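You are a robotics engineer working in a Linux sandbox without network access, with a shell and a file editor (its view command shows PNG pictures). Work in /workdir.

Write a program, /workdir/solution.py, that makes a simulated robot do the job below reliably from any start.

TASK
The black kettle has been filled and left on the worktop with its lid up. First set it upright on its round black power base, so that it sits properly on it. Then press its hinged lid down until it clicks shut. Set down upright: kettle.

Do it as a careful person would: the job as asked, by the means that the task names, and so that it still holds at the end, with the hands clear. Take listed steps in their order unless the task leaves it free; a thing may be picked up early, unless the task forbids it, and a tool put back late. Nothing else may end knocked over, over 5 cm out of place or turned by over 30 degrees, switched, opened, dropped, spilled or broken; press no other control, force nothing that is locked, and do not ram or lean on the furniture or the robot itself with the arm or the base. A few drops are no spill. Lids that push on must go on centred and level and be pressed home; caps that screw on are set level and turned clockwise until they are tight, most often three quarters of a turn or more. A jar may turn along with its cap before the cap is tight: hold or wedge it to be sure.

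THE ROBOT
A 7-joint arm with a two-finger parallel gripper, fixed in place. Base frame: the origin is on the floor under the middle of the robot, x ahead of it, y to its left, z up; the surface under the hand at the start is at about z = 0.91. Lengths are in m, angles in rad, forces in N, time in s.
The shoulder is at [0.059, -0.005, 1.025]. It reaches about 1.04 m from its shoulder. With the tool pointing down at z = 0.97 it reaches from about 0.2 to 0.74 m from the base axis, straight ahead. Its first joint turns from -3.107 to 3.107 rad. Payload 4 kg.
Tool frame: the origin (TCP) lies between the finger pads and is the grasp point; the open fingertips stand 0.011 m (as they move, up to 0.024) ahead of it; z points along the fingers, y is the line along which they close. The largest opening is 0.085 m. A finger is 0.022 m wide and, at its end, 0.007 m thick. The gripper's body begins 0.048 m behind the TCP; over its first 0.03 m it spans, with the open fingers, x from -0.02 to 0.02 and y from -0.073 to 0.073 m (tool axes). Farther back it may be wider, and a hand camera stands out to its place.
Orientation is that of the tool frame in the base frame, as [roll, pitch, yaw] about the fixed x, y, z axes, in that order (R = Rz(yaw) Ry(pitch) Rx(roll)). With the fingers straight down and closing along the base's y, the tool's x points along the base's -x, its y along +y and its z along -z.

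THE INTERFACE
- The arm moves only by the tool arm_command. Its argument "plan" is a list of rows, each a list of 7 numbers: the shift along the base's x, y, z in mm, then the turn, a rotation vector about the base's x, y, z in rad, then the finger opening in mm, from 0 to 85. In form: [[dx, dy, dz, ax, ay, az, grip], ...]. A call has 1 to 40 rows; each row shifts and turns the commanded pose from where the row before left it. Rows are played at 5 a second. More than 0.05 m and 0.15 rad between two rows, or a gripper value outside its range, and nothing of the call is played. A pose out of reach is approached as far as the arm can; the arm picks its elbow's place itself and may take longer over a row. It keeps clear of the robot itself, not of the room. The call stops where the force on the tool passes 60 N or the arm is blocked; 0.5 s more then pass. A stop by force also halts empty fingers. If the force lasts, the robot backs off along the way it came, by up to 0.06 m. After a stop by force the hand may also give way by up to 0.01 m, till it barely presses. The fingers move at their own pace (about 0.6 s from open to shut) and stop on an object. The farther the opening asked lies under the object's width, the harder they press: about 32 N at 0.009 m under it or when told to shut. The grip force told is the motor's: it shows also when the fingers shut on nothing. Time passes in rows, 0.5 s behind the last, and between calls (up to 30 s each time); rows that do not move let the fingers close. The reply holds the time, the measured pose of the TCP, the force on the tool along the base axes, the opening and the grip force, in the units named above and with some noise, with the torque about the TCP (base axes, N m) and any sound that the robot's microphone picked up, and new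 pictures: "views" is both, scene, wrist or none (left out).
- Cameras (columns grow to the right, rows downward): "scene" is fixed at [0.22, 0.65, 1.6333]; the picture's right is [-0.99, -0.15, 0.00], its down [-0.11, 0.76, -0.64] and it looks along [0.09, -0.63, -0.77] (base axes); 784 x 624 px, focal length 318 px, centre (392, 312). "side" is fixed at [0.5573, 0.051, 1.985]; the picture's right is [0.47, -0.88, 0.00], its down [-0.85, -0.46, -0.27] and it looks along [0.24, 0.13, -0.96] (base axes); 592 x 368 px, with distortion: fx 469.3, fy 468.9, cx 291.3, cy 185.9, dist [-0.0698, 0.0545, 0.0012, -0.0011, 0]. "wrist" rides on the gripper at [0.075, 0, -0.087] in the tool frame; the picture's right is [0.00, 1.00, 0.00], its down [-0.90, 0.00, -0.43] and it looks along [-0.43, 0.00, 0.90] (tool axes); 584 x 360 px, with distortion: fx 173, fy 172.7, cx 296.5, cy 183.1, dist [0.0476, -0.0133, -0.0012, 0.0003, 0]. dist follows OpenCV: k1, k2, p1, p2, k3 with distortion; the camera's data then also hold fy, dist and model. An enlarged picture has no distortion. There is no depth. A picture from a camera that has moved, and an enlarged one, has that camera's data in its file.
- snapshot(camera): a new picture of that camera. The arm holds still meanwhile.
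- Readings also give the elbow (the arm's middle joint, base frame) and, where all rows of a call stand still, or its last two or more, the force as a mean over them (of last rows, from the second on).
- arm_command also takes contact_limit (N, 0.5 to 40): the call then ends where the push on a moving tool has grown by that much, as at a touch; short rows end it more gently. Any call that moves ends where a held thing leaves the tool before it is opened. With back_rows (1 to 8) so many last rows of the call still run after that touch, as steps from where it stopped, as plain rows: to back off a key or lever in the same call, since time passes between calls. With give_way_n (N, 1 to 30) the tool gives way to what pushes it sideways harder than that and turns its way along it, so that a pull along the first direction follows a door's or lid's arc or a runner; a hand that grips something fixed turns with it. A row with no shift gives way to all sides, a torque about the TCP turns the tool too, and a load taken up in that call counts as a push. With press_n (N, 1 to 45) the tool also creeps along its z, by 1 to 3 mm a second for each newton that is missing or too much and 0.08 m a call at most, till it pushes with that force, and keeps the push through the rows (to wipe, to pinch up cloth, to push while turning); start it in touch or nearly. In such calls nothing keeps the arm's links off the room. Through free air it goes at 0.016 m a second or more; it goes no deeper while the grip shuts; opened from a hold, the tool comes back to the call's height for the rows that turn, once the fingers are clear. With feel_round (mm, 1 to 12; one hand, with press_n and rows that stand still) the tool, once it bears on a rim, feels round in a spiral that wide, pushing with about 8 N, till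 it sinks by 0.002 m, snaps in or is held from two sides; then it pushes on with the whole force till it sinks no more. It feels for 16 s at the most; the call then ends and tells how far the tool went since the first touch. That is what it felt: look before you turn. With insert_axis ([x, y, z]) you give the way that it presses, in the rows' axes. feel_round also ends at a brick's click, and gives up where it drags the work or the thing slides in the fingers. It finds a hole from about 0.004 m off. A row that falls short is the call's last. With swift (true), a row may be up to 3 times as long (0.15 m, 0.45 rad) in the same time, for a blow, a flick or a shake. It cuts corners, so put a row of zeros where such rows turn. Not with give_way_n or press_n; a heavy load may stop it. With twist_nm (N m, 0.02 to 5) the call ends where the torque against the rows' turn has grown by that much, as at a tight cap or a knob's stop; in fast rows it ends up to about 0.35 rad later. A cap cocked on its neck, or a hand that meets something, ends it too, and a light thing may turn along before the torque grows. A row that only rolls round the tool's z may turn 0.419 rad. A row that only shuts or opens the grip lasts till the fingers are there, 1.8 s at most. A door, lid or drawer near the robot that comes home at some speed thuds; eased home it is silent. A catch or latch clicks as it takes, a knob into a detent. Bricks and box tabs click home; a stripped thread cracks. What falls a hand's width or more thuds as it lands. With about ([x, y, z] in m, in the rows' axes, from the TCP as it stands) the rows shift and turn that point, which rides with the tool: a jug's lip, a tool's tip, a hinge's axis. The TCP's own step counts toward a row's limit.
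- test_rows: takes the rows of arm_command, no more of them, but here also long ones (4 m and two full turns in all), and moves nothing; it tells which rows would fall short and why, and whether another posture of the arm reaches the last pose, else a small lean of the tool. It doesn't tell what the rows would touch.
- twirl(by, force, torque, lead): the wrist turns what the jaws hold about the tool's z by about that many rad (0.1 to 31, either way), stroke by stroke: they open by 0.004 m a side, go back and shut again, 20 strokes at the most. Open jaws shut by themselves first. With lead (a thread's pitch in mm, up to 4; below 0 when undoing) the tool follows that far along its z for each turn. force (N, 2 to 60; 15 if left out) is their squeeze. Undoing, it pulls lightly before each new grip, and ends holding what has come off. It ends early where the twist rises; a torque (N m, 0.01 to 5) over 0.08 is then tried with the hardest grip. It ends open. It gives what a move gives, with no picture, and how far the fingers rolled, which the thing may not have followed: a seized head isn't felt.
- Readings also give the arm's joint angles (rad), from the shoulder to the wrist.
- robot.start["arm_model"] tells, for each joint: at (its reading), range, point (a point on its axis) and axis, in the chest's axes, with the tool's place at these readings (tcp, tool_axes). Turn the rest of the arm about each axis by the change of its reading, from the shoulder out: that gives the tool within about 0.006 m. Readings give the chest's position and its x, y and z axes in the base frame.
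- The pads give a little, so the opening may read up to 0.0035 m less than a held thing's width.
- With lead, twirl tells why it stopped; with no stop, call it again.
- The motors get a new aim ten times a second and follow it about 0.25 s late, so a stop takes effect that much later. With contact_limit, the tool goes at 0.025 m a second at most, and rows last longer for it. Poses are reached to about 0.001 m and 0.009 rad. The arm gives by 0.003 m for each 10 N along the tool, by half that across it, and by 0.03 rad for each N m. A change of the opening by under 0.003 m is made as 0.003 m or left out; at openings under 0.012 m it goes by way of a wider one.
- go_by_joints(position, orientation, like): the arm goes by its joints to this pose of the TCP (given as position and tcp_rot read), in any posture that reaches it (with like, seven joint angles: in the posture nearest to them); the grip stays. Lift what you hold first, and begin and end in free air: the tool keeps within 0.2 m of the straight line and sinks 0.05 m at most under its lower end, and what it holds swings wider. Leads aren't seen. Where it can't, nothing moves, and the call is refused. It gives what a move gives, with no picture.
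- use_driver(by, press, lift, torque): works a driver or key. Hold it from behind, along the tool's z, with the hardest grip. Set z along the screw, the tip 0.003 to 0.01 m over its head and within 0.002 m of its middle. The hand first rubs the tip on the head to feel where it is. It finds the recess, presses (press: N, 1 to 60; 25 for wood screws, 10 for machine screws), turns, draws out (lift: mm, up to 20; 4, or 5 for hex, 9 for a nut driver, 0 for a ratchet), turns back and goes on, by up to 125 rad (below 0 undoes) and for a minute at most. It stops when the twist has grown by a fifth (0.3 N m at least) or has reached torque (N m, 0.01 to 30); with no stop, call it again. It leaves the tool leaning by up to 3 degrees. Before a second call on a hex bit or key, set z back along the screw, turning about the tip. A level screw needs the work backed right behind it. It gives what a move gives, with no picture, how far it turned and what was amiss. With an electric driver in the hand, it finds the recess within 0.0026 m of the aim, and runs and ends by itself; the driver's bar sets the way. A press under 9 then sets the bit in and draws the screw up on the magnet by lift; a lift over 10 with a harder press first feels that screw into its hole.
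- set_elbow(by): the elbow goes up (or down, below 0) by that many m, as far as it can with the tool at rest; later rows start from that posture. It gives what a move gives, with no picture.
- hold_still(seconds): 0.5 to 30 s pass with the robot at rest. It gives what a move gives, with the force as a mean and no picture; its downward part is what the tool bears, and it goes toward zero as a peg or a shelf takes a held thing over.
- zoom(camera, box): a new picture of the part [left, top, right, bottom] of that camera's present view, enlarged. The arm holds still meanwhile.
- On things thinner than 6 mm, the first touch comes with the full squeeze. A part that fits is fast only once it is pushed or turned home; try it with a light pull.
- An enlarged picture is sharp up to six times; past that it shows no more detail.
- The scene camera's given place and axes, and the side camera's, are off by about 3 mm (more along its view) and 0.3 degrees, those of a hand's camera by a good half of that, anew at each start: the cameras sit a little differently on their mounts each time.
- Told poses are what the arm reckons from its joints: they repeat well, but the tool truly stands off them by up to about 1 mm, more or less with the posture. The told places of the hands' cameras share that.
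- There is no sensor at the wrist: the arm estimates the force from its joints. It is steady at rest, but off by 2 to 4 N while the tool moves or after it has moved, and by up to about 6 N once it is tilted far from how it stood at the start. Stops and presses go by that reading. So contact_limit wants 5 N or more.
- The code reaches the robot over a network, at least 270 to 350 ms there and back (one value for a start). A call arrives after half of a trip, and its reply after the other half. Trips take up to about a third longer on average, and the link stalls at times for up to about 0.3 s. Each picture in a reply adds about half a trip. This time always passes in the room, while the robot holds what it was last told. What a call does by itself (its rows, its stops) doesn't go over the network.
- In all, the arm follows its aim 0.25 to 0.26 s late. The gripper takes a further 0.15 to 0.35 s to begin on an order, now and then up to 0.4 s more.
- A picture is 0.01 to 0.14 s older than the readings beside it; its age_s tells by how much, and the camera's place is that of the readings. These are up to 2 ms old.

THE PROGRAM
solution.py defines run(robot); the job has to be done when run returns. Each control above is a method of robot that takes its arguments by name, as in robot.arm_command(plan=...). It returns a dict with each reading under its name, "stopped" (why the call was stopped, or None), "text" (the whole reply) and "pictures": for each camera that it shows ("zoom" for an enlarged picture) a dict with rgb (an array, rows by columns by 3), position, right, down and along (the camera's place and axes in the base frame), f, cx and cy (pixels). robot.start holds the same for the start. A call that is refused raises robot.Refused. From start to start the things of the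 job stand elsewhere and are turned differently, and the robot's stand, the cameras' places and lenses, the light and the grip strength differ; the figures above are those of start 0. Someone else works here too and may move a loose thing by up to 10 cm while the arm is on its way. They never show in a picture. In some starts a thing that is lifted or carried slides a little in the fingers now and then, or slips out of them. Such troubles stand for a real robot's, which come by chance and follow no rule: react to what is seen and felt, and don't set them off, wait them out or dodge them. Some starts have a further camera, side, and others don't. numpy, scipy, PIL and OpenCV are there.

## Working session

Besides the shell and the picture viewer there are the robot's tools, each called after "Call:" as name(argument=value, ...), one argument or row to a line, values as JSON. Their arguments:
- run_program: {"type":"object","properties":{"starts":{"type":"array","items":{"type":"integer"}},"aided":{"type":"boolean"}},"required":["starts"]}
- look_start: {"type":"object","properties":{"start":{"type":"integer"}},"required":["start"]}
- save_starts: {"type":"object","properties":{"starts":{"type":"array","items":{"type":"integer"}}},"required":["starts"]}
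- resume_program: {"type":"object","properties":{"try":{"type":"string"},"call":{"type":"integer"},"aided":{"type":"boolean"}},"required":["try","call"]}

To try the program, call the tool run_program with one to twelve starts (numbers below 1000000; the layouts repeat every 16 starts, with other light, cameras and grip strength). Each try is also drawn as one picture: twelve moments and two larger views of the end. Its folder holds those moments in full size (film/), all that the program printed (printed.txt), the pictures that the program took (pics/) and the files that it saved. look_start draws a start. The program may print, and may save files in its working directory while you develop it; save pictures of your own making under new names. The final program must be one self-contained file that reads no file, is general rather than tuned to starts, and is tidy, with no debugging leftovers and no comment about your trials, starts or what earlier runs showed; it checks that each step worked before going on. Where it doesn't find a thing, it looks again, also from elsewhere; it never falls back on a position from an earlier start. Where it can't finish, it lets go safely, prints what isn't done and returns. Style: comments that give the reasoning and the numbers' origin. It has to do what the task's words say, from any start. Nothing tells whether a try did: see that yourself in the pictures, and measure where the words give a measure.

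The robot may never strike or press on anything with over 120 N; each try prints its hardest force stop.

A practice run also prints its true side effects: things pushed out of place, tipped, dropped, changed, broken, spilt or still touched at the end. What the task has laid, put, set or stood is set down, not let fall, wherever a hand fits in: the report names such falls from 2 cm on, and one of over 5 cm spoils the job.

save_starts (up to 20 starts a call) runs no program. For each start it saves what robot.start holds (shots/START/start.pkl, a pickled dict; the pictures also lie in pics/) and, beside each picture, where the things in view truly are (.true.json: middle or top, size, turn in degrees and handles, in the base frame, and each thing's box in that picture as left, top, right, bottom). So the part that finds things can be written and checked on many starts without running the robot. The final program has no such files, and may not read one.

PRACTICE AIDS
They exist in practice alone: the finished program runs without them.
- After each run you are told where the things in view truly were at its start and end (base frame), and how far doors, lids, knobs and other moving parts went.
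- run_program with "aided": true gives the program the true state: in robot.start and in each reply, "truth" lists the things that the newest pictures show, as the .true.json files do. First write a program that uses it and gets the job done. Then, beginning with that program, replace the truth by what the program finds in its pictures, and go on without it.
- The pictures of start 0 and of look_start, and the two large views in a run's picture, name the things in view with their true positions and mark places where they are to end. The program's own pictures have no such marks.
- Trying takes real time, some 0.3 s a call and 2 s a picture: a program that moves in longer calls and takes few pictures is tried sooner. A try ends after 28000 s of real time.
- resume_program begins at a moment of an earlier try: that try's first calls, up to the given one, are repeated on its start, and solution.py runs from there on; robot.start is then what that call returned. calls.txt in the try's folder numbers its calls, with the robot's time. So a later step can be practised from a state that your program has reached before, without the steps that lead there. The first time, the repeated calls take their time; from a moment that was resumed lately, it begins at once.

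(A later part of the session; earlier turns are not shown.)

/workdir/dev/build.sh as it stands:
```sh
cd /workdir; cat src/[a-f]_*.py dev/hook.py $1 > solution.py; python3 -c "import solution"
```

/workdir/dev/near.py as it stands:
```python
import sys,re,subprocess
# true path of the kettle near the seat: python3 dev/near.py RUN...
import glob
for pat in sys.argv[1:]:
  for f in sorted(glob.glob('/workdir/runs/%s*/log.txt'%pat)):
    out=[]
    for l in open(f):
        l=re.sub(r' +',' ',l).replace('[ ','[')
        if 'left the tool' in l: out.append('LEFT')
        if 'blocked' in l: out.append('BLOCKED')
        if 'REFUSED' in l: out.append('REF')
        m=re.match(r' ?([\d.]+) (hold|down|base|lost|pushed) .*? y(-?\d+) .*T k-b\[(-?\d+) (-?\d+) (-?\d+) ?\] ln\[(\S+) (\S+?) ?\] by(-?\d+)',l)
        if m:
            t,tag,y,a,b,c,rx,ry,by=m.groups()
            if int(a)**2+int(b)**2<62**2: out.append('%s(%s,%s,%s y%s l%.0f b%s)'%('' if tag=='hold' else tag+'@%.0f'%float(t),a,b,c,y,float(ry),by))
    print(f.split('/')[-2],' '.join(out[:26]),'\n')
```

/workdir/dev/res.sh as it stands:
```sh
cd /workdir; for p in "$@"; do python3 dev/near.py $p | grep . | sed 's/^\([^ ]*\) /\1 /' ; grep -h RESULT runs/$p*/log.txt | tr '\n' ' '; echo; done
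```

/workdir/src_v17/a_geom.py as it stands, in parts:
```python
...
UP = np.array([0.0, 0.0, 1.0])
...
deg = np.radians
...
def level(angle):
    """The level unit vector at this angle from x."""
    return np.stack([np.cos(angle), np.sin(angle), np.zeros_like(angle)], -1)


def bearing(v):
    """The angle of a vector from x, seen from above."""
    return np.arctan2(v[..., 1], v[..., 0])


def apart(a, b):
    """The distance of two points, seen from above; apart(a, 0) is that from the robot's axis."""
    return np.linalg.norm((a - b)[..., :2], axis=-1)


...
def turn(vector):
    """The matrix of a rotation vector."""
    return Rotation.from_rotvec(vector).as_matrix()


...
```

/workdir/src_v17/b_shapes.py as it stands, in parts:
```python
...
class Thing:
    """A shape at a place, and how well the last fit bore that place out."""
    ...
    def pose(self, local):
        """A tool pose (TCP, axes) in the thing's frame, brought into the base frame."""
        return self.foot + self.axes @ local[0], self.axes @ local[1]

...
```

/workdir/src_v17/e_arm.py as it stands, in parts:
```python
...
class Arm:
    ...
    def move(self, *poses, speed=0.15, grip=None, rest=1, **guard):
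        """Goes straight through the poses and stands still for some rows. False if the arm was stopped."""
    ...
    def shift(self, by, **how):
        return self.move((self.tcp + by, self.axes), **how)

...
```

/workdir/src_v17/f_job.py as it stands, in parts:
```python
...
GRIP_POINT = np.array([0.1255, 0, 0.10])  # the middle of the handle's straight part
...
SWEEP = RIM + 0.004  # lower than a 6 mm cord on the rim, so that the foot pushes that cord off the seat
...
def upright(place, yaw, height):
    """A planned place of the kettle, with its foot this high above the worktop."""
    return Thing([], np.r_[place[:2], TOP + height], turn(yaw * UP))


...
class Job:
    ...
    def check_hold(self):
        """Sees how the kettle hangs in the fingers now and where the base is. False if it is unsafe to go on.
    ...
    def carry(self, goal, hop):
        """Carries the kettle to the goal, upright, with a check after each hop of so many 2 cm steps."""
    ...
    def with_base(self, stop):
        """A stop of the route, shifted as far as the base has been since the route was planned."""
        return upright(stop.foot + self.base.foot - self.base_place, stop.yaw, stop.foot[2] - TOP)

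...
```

Call:
resume_program(
  try="081_start221",
  call=38,
  aided=true,
)

```text
start 221: the program ran to its end; ended at 167 s after 48 calls; force stops 0; side effects: none; picture: runs/083_start221/film.png
truly, at the start (base frame, m): kettle middle [0.68, 0.1, 1.008], turned 157.0 degrees; kettle base top [0.887, -0.221, 0.927], turned 52.0 degrees; kettle lid middle [0.659, 0.108, 1.166], turned to 81.9 degrees (shut 0.0, open 82.0); hob power key middle [0.367, -0.063, 0.916], slid to -0.0 (shut 0.0, open 0.002); hob minus key middle [0.339, -0.091, 0.916], slid to -0.0 (shut 0.0, open 0.002); pan lid middle [0.438, -0.269, 1.021], turned -135.0 degrees; hob plus key middle [0.31, -0.12, 0.916], slid to -0.0 (shut 0.0, open 0.002); kettle switch middle [0.695, 0.198, 0.932], turned to -0.0 degrees (shut 0.0, open 14.0); saucepan middle [0.422, -0.322, 0.967], turned -107.0 degrees; pan lid middle [0.643, -0.325, 1.031], turned -135.0 degrees; stew pan middle [0.643, -0.325, 0.964], turned -135.0 degrees; kettle cord middle [0.868, -0.204, 1.018]
truly, at the end (base frame, m): kettle middle [0.877, -0.21, 1.024], turned 127.0 degrees; kettle lid middle [0.863, -0.193, 1.182], turned to 81.9 degrees (shut 0.0, open 82.0); kettle cord middle [0.87, -0.267, 1.022]; kettle switch middle [0.94, -0.133, 0.948], turned to 0.0 degrees (shut 0.0, open 14.0); kettle base middle [0.898, -0.24, 0.921], turned 72.0 degrees; pan lid middle [0.643, -0.325, 1.031], turned -135.0 degrees; stew pan middle [0.643, -0.325, 0.964], turned -135.0 degrees; kettle plug middle [0.981, -0.254, 1.2], turned -135.0 degrees; toaster browning dial middle [0.927, 0.084, 0.948], turned to 100.0 degrees (shut 0.0, open 250.0); toaster lever middle [1.016, 0.038, 1.037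], slid to -0.0 (shut 0.0, open 0.076); kettle socket switch middle [1.023, -0.222, 1.2], turned to 16.0 degrees (shut 0.0, open 16.0); toaster middle [1.037, 0.016, 1.005], turned -135.0 degrees; cooker isolator switch middle [1.047, -0.198, 1.195], turned to 16.0 degrees (shut 0.0, open 16.0); pan lid middle [0.438, -0.269, 1.021], turned -135.0 degrees; saucepan middle [0.422, -0.322, 0.967], turned -107.0 degrees; toaster cord middle [1.201, -0.023, 0.938]
truly, parts that move: kettle lid turns from 0 (shut) to 82 (open) degrees: 81.9 at the start, 81.8 to 81.9 on the way, 81.9 at the end; hob power key slides from 0 (shut) to 2 (open) mm: -0 at the start, -0 to -0 on the way, -0 at the end; hob minus key slides from 0 (shut) to 2 (open) mm: -0 at the start, -0 to -0 on the way, -0 at the end; hob plus key slides from 0 (shut) to 2 (open) mm: -0 at the start, -0 to -0 on the way, -0 at the end; kettle switch turns from 0 (shut) to 14 (open) degrees: -0 at the start, -0 to -0 on the way, 0 at the end; toaster browning dial turns from 0 (shut) to 250 (open) degrees: 100 at the start, 100 to 100 on the way, 100 at the end; toaster cancel button slides from 0 (shut) to 2 (open) mm: -0 at the start, -0 to -0 on the way, -0 at the end; toaster lever slides from 0 (shut) to 76 (open) mm: -0 at the start, -0 to -0 on the way, -0 at the end
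```

Call:
resume_program(
  try="081_start333",
  call=40,
  aided=true,
)

```text
start 333: the program ran to its end; ended at 167 s after 56 calls; force stops 0; side effects: none; picture: runs/084_start333/film.png
truly, at the start (base frame, m): kettle middle [0.68, 0.1, 1.008], turned 157.0 degrees; kettle base top [0.887, -0.221, 0.927], turned 52.0 degrees; kettle lid middle [0.659, 0.108, 1.166], turned to 81.9 degrees (shut 0.0, open 82.0); hob power key middle [0.367, -0.063, 0.916], slid to -0.0 (shut 0.0, open 0.002); hob minus key middle [0.339, -0.091, 0.916], slid to -0.0 (shut 0.0, open 0.002); hob plus key middle [0.31, -0.12, 0.916], slid to -0.0 (shut 0.0, open 0.002); hob one zone key middle [0.268, -0.162, 0.916], slid to -0.0 (shut 0.0, open 0.002); pan lid middle [0.438, -0.269, 1.021], turned -135.0 degrees; hob two zone key middle [0.24, -0.19, 0.916], slid to -0.0 (shut 0.0, open 0.002); hob three zone key middle [0.211, -0.218, 0.916], slid to -0.0 (shut 0.0, open 0.002); saucepan middle [0.422, -0.322, 0.967], turned -107.0 degrees; hob four zone key middle [0.183, -0.247, 0.916], slid to -0.0 (shut 0.0, open 0.002); kettle switch middle [0.695, 0.198, 0.932], turned to -0.0 degrees (shut 0.0, open 14.0); pan lid middle [0.643, -0.325, 1.031], turned -135.0 degrees
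truly, at the end (base frame, m): kettle middle [0.871, -0.209, 1.024], turned 124.0 degrees; kettle lid middle [0.858, -0.191, 1.182], turned to 81.9 degrees (shut 0.0, open 82.0); kettle cord middle [0.867, -0.266, 1.023]; kettle switch middle [0.937, -0.135, 0.948], turned to 0.0 degrees (shut 0.0, open 14.0); kettle base middle [0.891, -0.24, 0.921], turned 68.0 degrees; pan lid middle [0.643, -0.325, 1.031], turned -135.0 degrees; stew pan middle [0.643, -0.325, 0.964], turned -135.0 degrees; kettle plug middle [0.981, -0.254, 1.2], turned -135.0 degrees; toaster browning dial middle [0.927, 0.084, 0.948], turned to 100.0 degrees (shut 0.0, open 250.0); toaster lever middle [1.016, 0.038, 1.037], slid to -0.0 (shut 0.0, open 0.076); kettle socket switch middle [1.023, -0.222, 1.2], turned to 16.0 degrees (shut 0.0, open 16.0); toaster middle [1.037, 0.016, 1.005], turned -135.0 degrees; cooker isolator switch middle [1.047, -0.198, 1.195], turned to 16.0 degrees (shut 0.0, open 16.0); toaster cancel button middle [0.972, 0.124, 0.948], slid to -0.0 (shut 0.0, open 0.002); pan lid middle [0.438, -0.269, 1.021], turned -135.0 degrees; saucepan middle [0.422, -0.322, 0.967], turned -107.0 degrees
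truly, parts that move: kettle lid turns from 0 (shut) to 82 (open) degrees: 81.9 at the start, 81.8 to 82 on the way, 81.9 at the end; hob power key slides from 0 (shut) to 2 (open) mm: -0 at the start, -0 to -0 on the way, -0 at the end; hob minus key slides from 0 (shut) to 2 (open) mm: -0 at the start, -0 to -0 on the way, -0 at the end; hob plus key slides from 0 (shut) to 2 (open) mm: -0 at the start, -0 to -0 on the way, -0 at the end; hob one zone key slides from 0 (shut) to 2 (open) mm: -0 at the start, -0 to -0 on the way, -0 at the end; hob two zone key slides from 0 (shut) to 2 (open) mm: -0 at the start, -0 to -0 on the way, -0 at the end; hob three zone key slides from 0 (shut) to 2 (open) mm: -0 at the start, -0 to -0 on the way, -0 at the end; hob four zone key slides from 0 (shut) to 2 (open) mm: -0 at the start, -0 to -0 on the way, -0 at the end
```

Call:
resume_program(
  try="081_start45",
  call=37,
  aided=true,
)

```text
start 45: the program ran to its end; ended at 148 s after 50 calls; force stops 0; side effects: none; picture: runs/085_start45/film.png
truly, at the start (base frame, m): kettle middle [0.68, 0.1, 1.008], turned 157.0 degrees; kettle base top [0.887, -0.221, 0.927], turned 52.0 degrees; kettle lid middle [0.659, 0.108, 1.166], turned to 81.9 degrees (shut 0.0, open 82.0); hob power key middle [0.367, -0.063, 0.916], slid to -0.0 (shut 0.0, open 0.002); hob minus key middle [0.339, -0.091, 0.916], slid to -0.0 (shut 0.0, open 0.002); hob plus key middle [0.31, -0.12, 0.916], slid to -0.0 (shut 0.0, open 0.002); hob one zone key middle [0.268, -0.162, 0.916], slid to -0.0 (shut 0.0, open 0.002); pan lid middle [0.438, -0.269, 1.021], turned -135.0 degrees; hob two zone key middle [0.24, -0.19, 0.916], slid to -0.0 (shut 0.0,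 open 0.002); hob three zone key middle [0.211, -0.218, 0.916], slid to -0.0 (shut 0.0, open 0.002); saucepan middle [0.422, -0.322, 0.967], turned -107.0 degrees; dryer dial middle [0.371, -0.043, 0.762], turned to 0.0 degrees (shut 0.0, open 300.0); hob four zone key middle [0.183, -0.247, 0.916], slid to -0.0 (shut 0.0, open 0.002); kettle switch middle [0.695, 0.198, 0.932], turned to -0.0 degrees (shut 0.0, open 14.0); pan lid middle [0.643, -0.325, 1.031], turned -135.0 degrees
truly, at the end (base frame, m): kettle middle [0.874, -0.22, 1.024], turned 139.0 degrees; kettle base top [0.896, -0.245, 0.927], turned 75.0 degrees; kettle lid middle [0.857, -0.206, 1.182], turned to 81.8 degrees (shut 0.0, open 82.0); kettle cord middle [0.873, -0.273, 1.022]; kettle switch middle [0.919, -0.131, 0.948], turned to 0.0 degrees (shut 0.0, open 14.0); kettle base middle [0.896, -0.245, 0.921], turned 75.0 degrees; pan lid middle [0.643, -0.325, 1.031], turned -135.0 degrees; stew pan middle [0.643, -0.325, 0.964], turned -135.0 degrees; kettle plug middle [0.981, -0.254, 1.2], turned -135.0 degrees; kettle socket switch middle [1.023, -0.222, 1.2], turned to 16.0 degrees (shut 0.0, open 16.0); cooker isolator switch middle [1.047, -0.198, 1.195], turned to 16.0 degrees (shut 0.0, open 16.0); toaster browning dial middle [0.927, 0.084, 0.948], turned to 100.0 degrees (shut 0.0, open 250.0); toaster lever middle [1.016, 0.038, 1.037], slid to -0.0 (shut 0.0, open 0.076); toaster middle [1.037, 0.016, 1.005], turned -135.0 degrees; pan lid middle [0.438, -0.269, 1.021], turned -135.0 degrees; toaster cancel button middle [0.972, 0.124, 0.948], slid to -0.0 (shut 0.0, open 0.002)
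truly, parts that move: kettle lid turns from 0 (shut) to 82 (open) degrees: 81.9 at the start, 81.8 to 81.9 on the way, 81.8 at the end; hob power key slides from 0 (shut) to 2 (open) mm: -0 at the start, -0 to -0 on the way, -0 at the end; hob minus key slides from 0 (shut) to 2 (open) mm: -0 at the start, -0 to -0 on the way, -0 at the end; hob plus key slides from 0 (shut) to 2 (open) mm: -0 at the start, -0 to -0 on the way, -0 at the end; hob one zone key slides from 0 (shut) to 2 (open) mm: -0 at the start, -0 to -0 on the way, -0 at the end; hob two zone key slides from 0 (shut) to 2 (open) mm: -0 at the start, -0 to -0 on the way, -0 at the end; hob three zone key slides from 0 (shut) to 2 (open) mm: -0 at the start, -0 to -0 on the way, -0 at the end; dryer dial turns from 0 (shut) to 300 (open) degrees: 0 at the start, 0 to 0 on the way, 0 at the end
```

Call:
resume_program(
  try="081_start125",
  call=37,
  aided=true,
)

```text
start 125: the program ran to its end; ended at 165 s after 56 calls; force stops 0; side effects: none; picture: runs/086_start125/film.png
truly, at the start (base frame, m): kettle middle [0.68, 0.1, 1.008], turned 157.0 degrees; kettle base top [0.887, -0.221, 0.927], turned 52.0 degrees; kettle lid middle [0.659, 0.108, 1.166], turned to 81.9 degrees (shut 0.0, open 82.0); hob power key middle [0.367, -0.063, 0.916], slid to -0.0 (shut 0.0, open 0.002); hob minus key middle [0.339, -0.091, 0.916], slid to -0.0 (shut 0.0, open 0.002); hob plus key middle [0.31, -0.12, 0.916], slid to -0.0 (shut 0.0, open 0.002); hob one zone key middle [0.268, -0.162, 0.916], slid to -0.0 (shut 0.0, open 0.002); pan lid middle [0.438, -0.269, 1.021], turned -135.0 degrees; hob two zone key middle [0.24, -0.19, 0.916], slid to -0.0 (shut 0.0,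 open 0.002); hob three zone key middle [0.211, -0.218, 0.916], slid to -0.0 (shut 0.0, open 0.002); saucepan middle [0.422, -0.322, 0.967], turned -107.0 degrees; dryer dial middle [0.371, -0.043, 0.762], turned to 0.0 degrees (shut 0.0, open 300.0); hob four zone key middle [0.183, -0.247, 0.916], slid to -0.0 (shut 0.0, open 0.002); kettle switch middle [0.695, 0.198, 0.932], turned to -0.0 degrees (shut 0.0, open 14.0); pan lid middle [0.643, -0.325, 1.031], turned -135.0 degrees
truly, at the end (base frame, m): kettle middle [0.873, -0.224, 1.024], turned 140.0 degrees; kettle base top [0.893, -0.248, 0.927], turned 76.0 degrees; kettle lid middle [0.857, -0.211, 1.182], turned to 81.8 degrees (shut 0.0, open 82.0); kettle cord middle [0.877, -0.277, 1.022]; kettle switch middle [0.918, -0.135, 0.948], turned to 0.0 degrees (shut 0.0, open 14.0); kettle base middle [0.893, -0.248, 0.921], turned 76.0 degrees; pan lid middle [0.643, -0.325, 1.031], turned -135.0 degrees; stew pan middle [0.643, -0.325, 0.964], turned -135.0 degrees; kettle plug middle [0.981, -0.254, 1.2], turned -135.0 degrees; kettle socket switch middle [1.023, -0.222, 1.2], turned to 16.0 degrees (shut 0.0, open 16.0); cooker isolator switch middle [1.047, -0.198, 1.195], turned to 16.0 degrees (shut 0.0, open 16.0); toaster browning dial middle [0.927, 0.084, 0.948], turned to 100.0 degrees (shut 0.0, open 250.0); toaster lever middle [1.016, 0.038, 1.037], slid to -0.0 (shut 0.0, open 0.076); toaster middle [1.037, 0.016, 1.005], turned -135.0 degrees; pan lid middle [0.438, -0.269, 1.021], turned -135.0 degrees; saucepan middle [0.422, -0.322, 0.967], turned -107.0 degrees
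truly, parts that move: kettle lid turns from 0 (shut) to 82 (open) degrees: 81.9 at the start, 81.8 to 82 on the way, 81.8 at the end; hob power key slides from 0 (shut) to 2 (open) mm: -0 at the start, -0 to -0 on the way, -0 at the end; hob minus key slides from 0 (shut) to 2 (open) mm: -0 at the start, -0 to -0 on the way, -0 at the end; hob plus key slides from 0 (shut) to 2 (open) mm: -0 at the start, -0 to -0 on the way, -0 at the end; hob one zone key slides from 0 (shut) to 2 (open) mm: -0 at the start, -0 to -0 on the way, -0 at the end; hob two zone key slides from 0 (shut) to 2 (open) mm: -0 at the start, -0 to -0 on the way, -0 at the end; hob three zone key slides from 0 (shut) to 2 (open) mm: -0 at the start, -0 to -0 on the way, -0 at the end; dryer dial turns from 0 (shut) to 300 (open) degrees: 0 at the start, 0 to 0 on the way, 0 at the end
```

```bash
cd /workdir; cp final_v4.py solution.py; sh dev/res.sh 083 084 085 086
```

```text
083_start221 (-5,52,28 y120 l0 b52) (9,40,30 y119 l0 b52) (21,26,29 y119 l0 b52) (18,17,33 y117 l2 b52) (15,13,32 y113 l3 b53) (16,11,22 y117 l3 b53) (5,8,20 y122 l1 b61) (3,-1,18 y125 l1 b67) down@157(8,-6,18 y125 l0 b71) base@166(5,-6,16 y125 l0 b72) 
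RESULT ok 
084_start333 (3,60,30 y121 l-2 b52) (16,49,31 y118 l-1 b52) (27,35,27 y119 l-0 b52) (22,26,29 y115 l1 b52) (17,19,28 y112 l3 b52) (9,16,28 y116 l2 b52) (14,19,23 y118 l4 b52) (14,9,21 y121 l4 b55) (9,13,21 y122 l4 b61) down@158(1,4,20 y122 l2 b67) base@166(-2,5,16 y122 l0 b68) 
RESULT ok 
085_start45 (1,55,28 y119 l0 b52) (14,43,27 y121 l0 b52) (24,28,28 y120 l-0 b52) (23,21,29 y116 l2 b52) (21,13,28 y116 l3 b52) (5,22,24 y125 l-1 b62) (-9,22,26 y132 l-3 b64) (-6,23,26 y132 l-3 b65) (0,15,24 y135 l-3 b71) (5,3,23 y137 l-5 b74) down@138(5,-1,23 y137 l-6 b75) base@147(2,4,16 y137 l-0 b75) 
RESULT ok 
086_start125 (-3,53,32 y119 l0 b52) (13,44,27 y119 l1 b52) (22,33,25 y119 l1 b52) (21,24,28 y116 l3 b52) (21,17,27 y114 l5 b52) (7,22,29 y120 l2 b62) (-3,23,31 y124 l1 b65) (2,24,23 y125 l2 b65) (7,16,21 y128 l3 b70) (2,9,19 y134 l0 b76) down@157(5,3,16 y134 l-0 b76) base@164(4,4,16 y134 l-0 b76) 
RESULT ok 
```

```bash
cd /workdir; cat > dev/x_expC.py <<'EOF'

def experiment(self):
    kettle, base, arm = self.kettle, self.base, self.arm
    outward = bearing(base.foot); H = SWEEP + 0.001; yaw = deg(114); tw = deg(13)
    stops = [upright(base.foot + 0.07 * level(outward + deg(115)), yaw, H),
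             upright(base.foot + 0.036 * level(outward + deg(70)), yaw, H),
             upright(base.foot + 0.010 * level(outward + deg(155)), yaw - tw, H)]
    if not all(self.carry(self.with_base(s), 1 if i else 2) for i, s in enumerate(stops)): return 'route'
    arm.shift(-0.03 * UP, speed=0.01, contact_limit=5)
    for _ in range(5):
        if not self.check_hold(): return 'slide'
        miss = (base.foot - kettle.foot) * [1, 1, 0]
        if apart(miss, 0) < 0.005: break
        step = miss * min(1.2, 0.016 / apart(miss, 0))
        roll = 0.5 * (step @ level(kettle.yaw + np.pi / 2)) / GRIP_POINT[0]
        arm.move(Thing([], kettle.foot + step, turn(roll * UP) @ kettle.axes).pose(self.hold), speed=0.02, rest=3)
    return 'ok'
EOF
sh dev/build.sh "dev/x_resume.py dev/x_expC.py"
```

```text
(no output)
```

Call:
resume_program(
  try="081_start45",
  call=37,
  aided=true,
)

```text
start 45: the program ran to its end; ended at 144 s after 49 calls; force stops 0; side effects: none; picture: runs/087_start45/film.png
truly, at the start (base frame, m): kettle middle [0.68, 0.1, 1.008], turned 157.0 degrees; kettle base top [0.887, -0.221, 0.927], turned 52.0 degrees; kettle lid middle [0.659, 0.108, 1.166], turned to 81.9 degrees (shut 0.0, open 82.0); hob power key middle [0.367, -0.063, 0.916], slid to -0.0 (shut 0.0, open 0.002); hob minus key middle [0.339, -0.091, 0.916], slid to -0.0 (shut 0.0, open 0.002); hob plus key middle [0.31, -0.12, 0.916], slid to -0.0 (shut 0.0, open 0.002); hob one zone key middle [0.268, -0.162, 0.916], slid to -0.0 (shut 0.0, open 0.002); pan lid middle [0.438, -0.269, 1.021], turned -135.0 degrees; hob two zone key middle [0.24, -0.19, 0.916], slid to -0.0 (shut 0.0, open 0.002); hob three zone key middle [0.211, -0.218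, 0.916], slid to -0.0 (shut 0.0, open 0.002); saucepan middle [0.422, -0.322, 0.967], turned -107.0 degrees; dryer dial middle [0.371, -0.043, 0.762], turned to 0.0 degrees (shut 0.0, open 300.0); hob four zone key middle [0.183, -0.247, 0.916], slid to -0.0 (shut 0.0, open 0.002); kettle switch middle [0.695, 0.198, 0.932], turned to -0.0 degrees (shut 0.0, open 14.0); pan lid middle [0.643, -0.325, 1.031], turned -135.0 degrees
truly, at the end (base frame, m): kettle middle [0.881, -0.205, 1.024], turned 123.0 degrees; kettle base top [0.896, -0.235, 0.927], turned 68.0 degrees; kettle lid middle [0.869, -0.186, 1.182], turned to 82.0 degrees (shut 0.0, open 82.0); kettle cord middle [0.868, -0.26, 1.023]; kettle switch middle [0.949, -0.132, 0.948], turned to 0.0 degrees (shut 0.0, open 14.0); kettle base middle [0.896, -0.235, 0.921], turned 68.0 degrees; pan lid middle [0.643, -0.325, 1.031], turned -135.0 degrees; stew pan middle [0.643, -0.325, 0.964], turned -135.0 degrees; kettle plug middle [0.981, -0.254, 1.2], turned -135.0 degrees; toaster browning dial middle [0.927, 0.084, 0.948], turned to 100.0 degrees (shut 0.0, open 250.0); toaster lever middle [1.016, 0.038, 1.037], slid to -0.0 (shut 0.0, open 0.076); kettle socket switch middle [1.023, -0.222, 1.2], turned to 16.0 degrees (shut 0.0, open 16.0); toaster middle [1.037, 0.016, 1.005], turned -135.0 degrees; cooker isolator switch middle [1.047, -0.198, 1.195], turned to 16.0 degrees (shut 0.0, open 16.0); toaster cancel button middle [0.972, 0.124, 0.948], slid to -0.0 (shut 0.0, open 0.002); pan lid middle [0.438, -0.269, 1.021], turned -135.0 degrees
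truly, parts that move: kettle lid turns from 0 (shut) to 82 (open) degrees: 81.9 at the start, 81.8 to 82 on the way, 82 at the end; hob power key slides from 0 (shut) to 2 (open) mm: -0 at the start, -0 to -0 on the way, -0 at the end; hob minus key slides from 0 (shut) to 2 (open) mm: -0 at the start, -0 to -0 on the way, -0 at the end; hob plus key slides from 0 (shut) to 2 (open) mm: -0 at the start, -0 to -0 on the way, -0 at the end; hob one zone key slides from 0 (shut) to 2 (open) mm: -0 at the start, -0 to -0 on the way, -0 at the end; hob two zone key slides from 0 (shut) to 2 (open) mm: -0 at the start, -0 to -0 on the way, -0 at the end; hob three zone key slides from 0 (shut) to 2 (open) mm: -0 at the start, -0 to -0 on the way, -0 at the end; dryer dial turns from 0 (shut) to 300 (open) degrees: 0 at the start, 0 to 0 on the way, 0 at the end
```

Call:
resume_program(
  try="081_start125",
  call=37,
  aided=true,
)

```text
start 125: the program ran to its end; ended at 154 s after 49 calls; force stops 0; side effects: none; picture: runs/088_start125/film.png
truly, at the start (base frame, m): kettle middle [0.68, 0.1, 1.008], turned 157.0 degrees; kettle base top [0.887, -0.221, 0.927], turned 52.0 degrees; kettle lid middle [0.659, 0.108, 1.166], turned to 81.9 degrees (shut 0.0, open 82.0); hob power key middle [0.367, -0.063, 0.916], slid to -0.0 (shut 0.0, open 0.002); hob minus key middle [0.339, -0.091, 0.916], slid to -0.0 (shut 0.0, open 0.002); hob plus key middle [0.31, -0.12, 0.916], slid to -0.0 (shut 0.0, open 0.002); hob one zone key middle [0.268, -0.162, 0.916], slid to -0.0 (shut 0.0, open 0.002); pan lid middle [0.438, -0.269, 1.021], turned -135.0 degrees; hob two zone key middle [0.24, -0.19, 0.916], slid to -0.0 (shut 0.0, open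 0.002); hob three zone key middle [0.211, -0.218, 0.916], slid to -0.0 (shut 0.0, open 0.002); saucepan middle [0.422, -0.322, 0.967], turned -107.0 degrees; dryer dial middle [0.371, -0.043, 0.762], turned to 0.0 degrees (shut 0.0, open 300.0); hob four zone key middle [0.183, -0.247, 0.916], slid to -0.0 (shut 0.0, open 0.002); kettle switch middle [0.695, 0.198, 0.932], turned to -0.0 degrees (shut 0.0, open 14.0); pan lid middle [0.643, -0.325, 1.031], turned -135.0 degrees
truly, at the end (base frame, m): kettle middle [0.871, -0.199, 1.024], turned 127.0 degrees; kettle base top [0.891, -0.229, 0.927], turned 61.0 degrees; kettle lid middle [0.858, -0.182, 1.182], turned to 81.9 degrees (shut 0.0, open 82.0); kettle cord middle [0.867, -0.252, 1.022]; kettle switch middle [0.933, -0.121, 0.948], turned to 0.0 degrees (shut 0.0, open 14.0); kettle base middle [0.891, -0.229, 0.921], turned 61.0 degrees; pan lid middle [0.643, -0.325, 1.031], turned -135.0 degrees; stew pan middle [0.643, -0.325, 0.964], turned -135.0 degrees; kettle plug middle [0.981, -0.254, 1.2], turned -135.0 degrees; toaster browning dial middle [0.927, 0.084, 0.948], turned to 100.0 degrees (shut 0.0, open 250.0); toaster lever middle [1.016, 0.038, 1.037], slid to -0.0 (shut 0.0, open 0.076); kettle socket switch middle [1.023, -0.222, 1.2], turned to 16.0 degrees (shut 0.0, open 16.0); toaster middle [1.037, 0.016, 1.005], turned -135.0 degrees; cooker isolator switch middle [1.047, -0.198, 1.195], turned to 16.0 degrees (shut 0.0, open 16.0); pan lid middle [0.438, -0.269, 1.021], turned -135.0 degrees; dryer water tank middle [0.671, 0.095, 0.762], slid to 0.0 (shut 0.0, open 0.26)
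truly, parts that move: kettle lid turns from 0 (shut) to 82 (open) degrees: 81.9 at the start, 81.8 to 81.9 on the way, 81.9 at the end; hob power key slides from 0 (shut) to 2 (open) mm: -0 at the start, -0 to -0 on the way, -0 at the end; hob minus key slides from 0 (shut) to 2 (open) mm: -0 at the start, -0 to -0 on the way, -0 at the end; hob plus key slides from 0 (shut) to 2 (open) mm: -0 at the start, -0 to -0 on the way, -0 at the end; hob one zone key slides from 0 (shut) to 2 (open) mm: -0 at the start, -0 to -0 on the way, -0 at the end; hob two zone key slides from 0 (shut) to 2 (open) mm: -0 at the start, -0 to -0 on the way, -0 at the end; hob three zone key slides from 0 (shut) to 2 (open) mm: -0 at the start, -0 to -0 on the way, -0 at the end; dryer dial turns from 0 (shut) to 300 (open) degrees: 0 at the start, 0 to 0 on the way, 0 at the end
```

Call:
resume_program(
  try="081_start29",
  call=37,
  aided=true,
)

```text
start 29: the program ran to its end; ended at 148 s after 49 calls; force stops 0; side effects: none; picture: runs/089_start29/film.png
truly, at the start (base frame, m): kettle middle [0.68, 0.1, 1.008], turned 157.0 degrees; kettle base top [0.887, -0.221, 0.927], turned 52.0 degrees; kettle lid middle [0.659, 0.108, 1.166], turned to 81.9 degrees (shut 0.0, open 82.0); hob power key middle [0.367, -0.063, 0.916], slid to -0.0 (shut 0.0, open 0.002); hob minus key middle [0.339, -0.091, 0.916], slid to -0.0 (shut 0.0, open 0.002); hob plus key middle [0.31, -0.12, 0.916], slid to -0.0 (shut 0.0, open 0.002); hob one zone key middle [0.268, -0.162, 0.916], slid to -0.0 (shut 0.0, open 0.002); pan lid middle [0.438, -0.269, 1.021], turned -135.0 degrees; hob two zone key middle [0.24, -0.19, 0.916], slid to -0.0 (shut 0.0, open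 0.002); hob three zone key middle [0.211, -0.218, 0.916], slid to -0.0 (shut 0.0, open 0.002); saucepan middle [0.422, -0.322, 0.967], turned -107.0 degrees; dryer dial middle [0.371, -0.043, 0.762], turned to 0.0 degrees (shut 0.0, open 300.0); hob four zone key middle [0.183, -0.247, 0.916], slid to -0.0 (shut 0.0, open 0.002); kettle switch middle [0.695, 0.198, 0.932], turned to -0.0 degrees (shut 0.0, open 14.0); pan lid middle [0.643, -0.325, 1.031], turned -135.0 degrees
truly, at the end (base frame, m): kettle middle [0.875, -0.202, 1.024], turned 121.0 degrees; kettle base top [0.893, -0.234, 0.927], turned 68.0 degrees; kettle lid middle [0.864, -0.183, 1.182], turned to 81.8 degrees (shut 0.0, open 82.0); kettle cord middle [0.865, -0.258, 1.023]; kettle switch middle [0.945, -0.131, 0.948], turned to 0.0 degrees (shut 0.0, open 14.0); kettle base middle [0.893, -0.234, 0.921], turned 68.0 degrees; pan lid middle [0.643, -0.325, 1.031], turned -135.0 degrees; kettle plug middle [0.981, -0.254, 1.2], turned -135.0 degrees; stew pan middle [0.643, -0.325, 0.964], turned -135.0 degrees; toaster browning dial middle [0.927, 0.084, 0.948], turned to 100.0 degrees (shut 0.0, open 250.0); toaster lever middle [1.016, 0.038, 1.037], slid to -0.0 (shut 0.0, open 0.076); toaster middle [1.037, 0.016, 1.005], turned -135.0 degrees; kettle socket switch middle [1.023, -0.222, 1.2], turned to 16.0 degrees (shut 0.0, open 16.0); cooker isolator switch middle [1.047, -0.198, 1.195], turned to 16.0 degrees (shut 0.0, open 16.0); dryer water tank middle [0.671, 0.095, 0.762], slid to 0.0 (shut 0.0, open 0.26); pan lid middle [0.438, -0.269, 1.021], turned -135.0 degrees
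truly, parts that move: kettle lid turns from 0 (shut) to 82 (open) degrees: 81.9 at the start, 81.8 to 82 on the way, 81.8 at the end; hob power key slides from 0 (shut) to 2 (open) mm: -0 at the start, -0 to -0 on the way, -0 at the end; hob minus key slides from 0 (shut) to 2 (open) mm: -0 at the start, -0 to -0 on the way, -0 at the end; hob plus key slides from 0 (shut) to 2 (open) mm: -0 at the start, -0 to -0 on the way, -0 at the end; hob one zone key slides from 0 (shut) to 2 (open) mm: -0 at the start, -0 to -0 on the way, -0 at the end; hob two zone key slides from 0 (shut) to 2 (open) mm: -0 at the start, -0 to -0 on the way, -0 at the end; hob three zone key slides from 0 (shut) to 2 (open) mm: -0 at the start, -0 to -0 on the way, -0 at the end; dryer dial turns from 0 (shut) to 300 (open) degrees: 0 at the start, 0 to 0 on the way, 0 at the end
```

Call:
resume_program(
  try="081_start317",
  call=36,
  aided=true,
)

```text
start 317: the program ran to its end; ended at 125 s after 32 calls; force stops 0; side effects: none; picture: runs/090_start317/film.png
truly, at the start (base frame, m): kettle middle [0.68, 0.1, 1.008], turned 157.0 degrees; kettle base top [0.887, -0.221, 0.927], turned 52.0 degrees; kettle lid middle [0.659, 0.108, 1.166], turned to 81.9 degrees (shut 0.0, open 82.0); hob power key middle [0.367, -0.063, 0.916], slid to -0.0 (shut 0.0, open 0.002); hob minus key middle [0.339, -0.091, 0.916], slid to -0.0 (shut 0.0, open 0.002); hob plus key middle [0.31, -0.12, 0.916], slid to -0.0 (shut 0.0, open 0.002); hob one zone key middle [0.268, -0.162, 0.916], slid to -0.0 (shut 0.0, open 0.002); pan lid middle [0.438, -0.269, 1.021], turned -135.0 degrees; hob two zone key middle [0.24, -0.19, 0.916], slid to -0.0 (shut 0.0, open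 0.002); hob three zone key middle [0.211, -0.218, 0.916], slid to -0.0 (shut 0.0, open 0.002); saucepan middle [0.422, -0.322, 0.967], turned -107.0 degrees; hob four zone key middle [0.183, -0.247, 0.916], slid to -0.0 (shut 0.0, open 0.002); kettle switch middle [0.695, 0.198, 0.932], turned to -0.0 degrees (shut 0.0, open 14.0); pan lid middle [0.643, -0.325, 1.031], turned -135.0 degrees
truly, at the end (base frame, m): kettle middle [0.883, -0.183, 1.025], turned 105.0 degrees; kettle base top [0.888, -0.222, 0.927], turned 53.0 degrees; kettle lid middle [0.874, -0.159, 1.183], turned to 81.8 degrees (shut 0.0, open 82.0); kettle cord middle [0.859, -0.236, 1.027]; kettle switch middle [0.972, -0.137, 0.95], turned to 0.0 degrees (shut 0.0, open 14.0); kettle base middle [0.888, -0.222, 0.921], turned 53.0 degrees; toaster browning dial middle [0.927, 0.084, 0.948], turned to 100.0 degrees (shut 0.0, open 250.0); toaster lever middle [1.016, 0.038, 1.037], slid to -0.0 (shut 0.0, open 0.076); toaster middle [1.037, 0.016, 1.005], turned -135.0 degrees; kettle plug middle [0.981, -0.254, 1.2], turned -135.0 degrees; kettle socket switch middle [1.023, -0.222, 1.2], turned to 16.0 degrees (shut 0.0, open 16.0); pan lid middle [0.643, -0.325, 1.031], turned -135.0 degrees; cooker isolator switch middle [1.047, -0.198, 1.195], turned to 16.0 degrees (shut 0.0, open 16.0); stew pan middle [0.643, -0.325, 0.964], turned -135.0 degrees; coffee cup middle [1.047, 0.221, 1.018], turned 82.0 degrees; toaster cord middle [1.201, -0.023, 0.938]
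truly, parts that move: kettle lid turns from 0 (shut) to 82 (open) degrees: 81.9 at the start, 81.8 to 82 on the way, 81.8 at the end; hob power key slides from 0 (shut) to 2 (open) mm: -0 at the start, -0 to -0 on the way, -0 at the end; hob minus key slides from 0 (shut) to 2 (open) mm: -0 at the start, -0 to -0 on the way, -0 at the end; hob plus key slides from 0 (shut) to 2 (open) mm: -0 at the start, -0 to -0 on the way, -0 at the end; hob one zone key slides from 0 (shut) to 2 (open) mm: -0 at the start, -0 to -0 on the way, -0 at the end; hob two zone key slides from 0 (shut) to 2 (open) mm: -0 at the start, -0 to -0 on the way, -0 at the end; hob three zone key slides from 0 (shut) to 2 (open) mm: -0 at the start, -0 to -0 on the way, -0 at the end; hob four zone key slides from 0 (shut) to 2 (open) mm: -0 at the start, -0 to -0 on the way, -0 at the end
```

```bash
cd /workdir; cp final_v4.py solution.py; sh dev/res.sh 087 088 089 090
```

```text
087_start45 (0,53,28 y113 l-0 b52) (16,41,29 y114 l0 b52) (24,27,27 y114 l-0 b52) (24,19,28 y108 l2 b52) (25,13,28 y108 l4 b52) (26,11,22 y110 l4 b52) (18,6,20 y117 l3 b53) (-2,7,18 y124 l-1 b64) (2,5,17 y123 l-1 b65) (4,3,17 y122 l-1 b67) down@135(4,3,18 y121 l-1 b67) base@143(2,3,16 y121 l-0 b68) 
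RESULT ok 
088_start125 (-2,55,26 y114 l-0 b52) (9,41,29 y113 l0 b52) (20,27,28 y114 l-0 b52) (21,20,28 y111 l2 b52) (23,12,28 y108 l5 b52) (23,10,22 y109 l5 b52) (12,6,20 y116 l2 b53) (3,4,16 y124 l-0 b56) (0,5,16 y126 l0 b60) down@146(1,7,16 y126 l0 b61) base@154(-1,5,16 y126 l-0 b61) 
RESULT ok 
089_start29 (-9,60,31 y113 l0 b52) (0,45,30 y113 l-0 b52) (17,34,29 y115 l1 b52) (16,26,30 y111 l3 b52) (13,18,24 y110 l2 b52) (16,17,22 y111 l3 b52) (12,13,21 y118 l4 b54) (-6,8,21 y123 l-1 b66) (-4,5,20 y122 l-3 b66) (0,5,20 y121 l-3 b67) down@139(4,4,21 y121 l-2 b67) base@147(-2,5,16 y121 l-0 b68) 
RESULT ok 
090_start317 (3,59,28 y114 l-1 b52) (14,47,24 y115 l-1 b52) (21,33,24 y112 l-1 b52) (19,25,25 y110 l1 b52) BLOCKED (21,14,25 y108 l4 b52) down@116(15,7,24 y108 l3 b52) base@125(5,7,18 y108 l1 b53) 
RESULT route 
```

```bash
cd /workdir; grep -E "hold|elbow|STOP|down|base" runs/090_start317/log.txt | tail -16 | sed 's/  */ /g' | cut -c1-250; grep -l "blocked" runs/0[6-9]*/log.txt | tr '\n' ' '
```

```text
 81.5 hold K [809 -63 940] y119 ln[0.2 0.8] s0.50 B s0.47 k-b[-80 155 30] | eK[ 5 5 -2] ey3.3 eB[2 3] T k-b[-84 153 32] ln[1.5 1.1] by52 lid82 n101 | F[ 0 1 -12] g44.5/22 q[-0.2 0.5 -0.1 1.7 -1.6 0.5 2.6]
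 85.5 hold K [834 -90 939] y118 ln[0.2 1.6] s0.46 B s0.50 k-b[-56 127 29] | eK[ 2 3 -1] ey1.3 eB[2 4] T k-b[-56 128 30] ln[1.5 0.7] by52 lid82 n84 | F[ 0 2 -15] g44.5/22 q[-0.2 0.6 -0. 1.6 -1.5 0.5 2.5]
 90.3 hold K [ 861 -115 938] y118 ln[0.3 1.3] s0.41 B s0.46 k-b[-28 103 28] | eK[ 5 5 -2] ey1.9 eB[2 3] T k-b[-31 101 30] ln[ 1.4 -0.8] by52 lid82 n76 | F[ -1 1 -13] g44.5/23 q[-0.2 0.6 0. 1.5 -1.3 0.6 2.3]
 94.3 hold K [ 881 -145 937] y115 ln[-0.4 -0. ] s0.44 B s0.50 k-b[-9 73 27] | eK[ 4 3 -1] ey1.6 eB[3 4] T k-b[-10 74 28] ln[ 0.4 -1.4] by52 lid82 n106 | F[ 2 2 -13] g44.5/22 q[-0.2 0.7 0.1 1.4 -1.3 0.6 2.1]
 97.8 hold K [ 891 -158 936] y114 ln[-0. -0.8] s0.43 B s0.49 k-b[ 1 59 26] | eK[ 1 4 -2] ey0.8 eB[3 4] T k-b[ 3 59 28] ln[ 1.5 -1.2] by52 lid82 n105 | F[ 1 2 -12] g44.5/22 q[-0.2 0.7 0.1 1.3 -1.2 0.6 2.1]
101.3 hold K [ 901 -172 933] y115 ln[ 0.1 -0.6] s0.46 B s0.49 k-b[11 46 23] | eK[ 1 2 -1] ey0.8 eB[3 3] T k-b[14 47 24] ln[ 1.3 -0.6] by52 lid82 n105 | F[ 1 0 -10] g44.5/22 q[-0.2 0.7 0.1 1.3 -1.2 0.6 2.1]
104.8 hold K [ 907 -186 934] y112 ln[-0.2 -0.8] s0.47 B s0.48 k-b[17 31 24] | eK[-1 2 0] ey-0.3 eB[3 3] T k-b[21 33 24] ln[ 1.1 -0.7] by52 lid82 n108 | F[ 0 3 -11] g44.5/22 q[-0.2 0.8 0.1 1.2 -1.2 0.6 2.1]
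108.2 hold K [ 905 -194 934] y110 ln[-0.3 0.6] s0.48 B s0.50 k-b[15 24 24] | eK[-2 2 -1] ey0.0 eB[3 3] T k-b[19 25 25] ln[1.4 1.2] by52 lid82 n107 | F[ 1 2 -10] g43.9/22 q[-0.2 0.7 0.1 1.3 -1.3 0.5 2.1]
 STOP stopped in row 9: the arm was blocked; the commanded pose is now the measured one
112.6 hold K [ 902 -204 936] y108 ln[0.5 2.1] s0.49 B s0.56 k-b[12 14 26] | eK[-6 3 0] ey-0.9 eB[3 3] T k-b[21 14 25] ln[3.3 3.6] by52 lid82 n108 | F[ 1 3 -7] g43.9/22 q[-0.1 0.7 0.1 1.3 -1.3 0.3 2. ]
 STOP stopped in row 8: the force on the tool changed by as much as was asked; the commanded pos
116.4 down K [ 902 -207 932] y108 ln[1.4 2.3] s0.49 B s0.56 k-b[11 11 22] | eK[ 0 7 -3] ey1.2 eB[3 3] T k-b[15 7 24] ln[5.4 2.6] by52 lid82 | F[ 2 0 -9] g42.4/18
124.8 base K [ 902 -207 932] y108 ln[1.4 2.3] s0.49 B s0.56 k-b[11 11 22] | eK[9 8 4] ey3.4 eB[2 4] T k-b[ 5 7 18] ln[1.3 0.8] by53 lid82 | F[ 2 2 -1] g46.0/0
runs/062_start317/log.txt runs/063_start317/log.txt runs/066_start125/log.txt runs/067_start317/log.txt runs/073_start333/log.txt runs/074_start333/log.txt runs/075_start221/log.txt runs/075_start333/log.txt runs/076_start333/log.txt runs/077_start333/log.txt runs/078_start333/log.txt runs/079_start29/log.txt runs/079_start333/log.txt runs/079_start45/log.txt runs/090_start317/log.txt 
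```

```bash
cd /workdir; ls; wc -l src/*.py; cat dev/x_expC.py
```

```text
dev
final_v1.py
final_v2.py
final_v3.py
final_v4.py
m.png
m1.png
m_scene.png
m_side.png
pics
runs
shots
solution.py
src
src_left
src_old
src_v10
src_v11
src_v12y
src_v13_077
src_v14_078
src_v15
src_v16
src_v17
src_v2
src_v3
src_v4
src_v5
src_v6
src_v7
src_v8
src_v9
start0
tab.py
   80 src/a_geom.py
   88 src/b_shapes.py
  176 src/c_view.py
  138 src/d_find.py
  197 src/e_arm.py
  564 src/f_job.py
 1243 total

def experiment(self):
    kettle, base, arm = self.kettle, self.base, self.arm
    outward = bearing(base.foot); H = SWEEP + 0.001; yaw = deg(114); tw = deg(13)
    stops = [upright(base.foot + 0.07 * level(outward + deg(115)), yaw, H),
             upright(base.foot + 0.036 * level(outward + deg(70)), yaw, H),
             upright(base.foot + 0.010 * level(outward + deg(155)), yaw - tw, H)]
    if not all(self.carry(self.with_base(s), 1 if i else 2) for i, s in enumerate(stops)): return 'route'
    arm.shift(-0.03 * UP, speed=0.01, contact_limit=5)
    for _ in range(5):
        if not self.check_hold(): return 'slide'
        miss = (base.foot - kettle.foot) * [1, 1, 0]
        if apart(miss, 0) < 0.005: break
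        step = miss * min(1.2, 0.016 / apart(miss, 0))
        roll = 0.5 * (step @ level(kettle.yaw + np.pi / 2)) / GRIP_POINT[0]
        arm.move(Thing([], kettle.foot + step, turn(roll * UP) @ kettle.axes).pose(self.hold), speed=0.02, rest=3)
    return 'ok'
```

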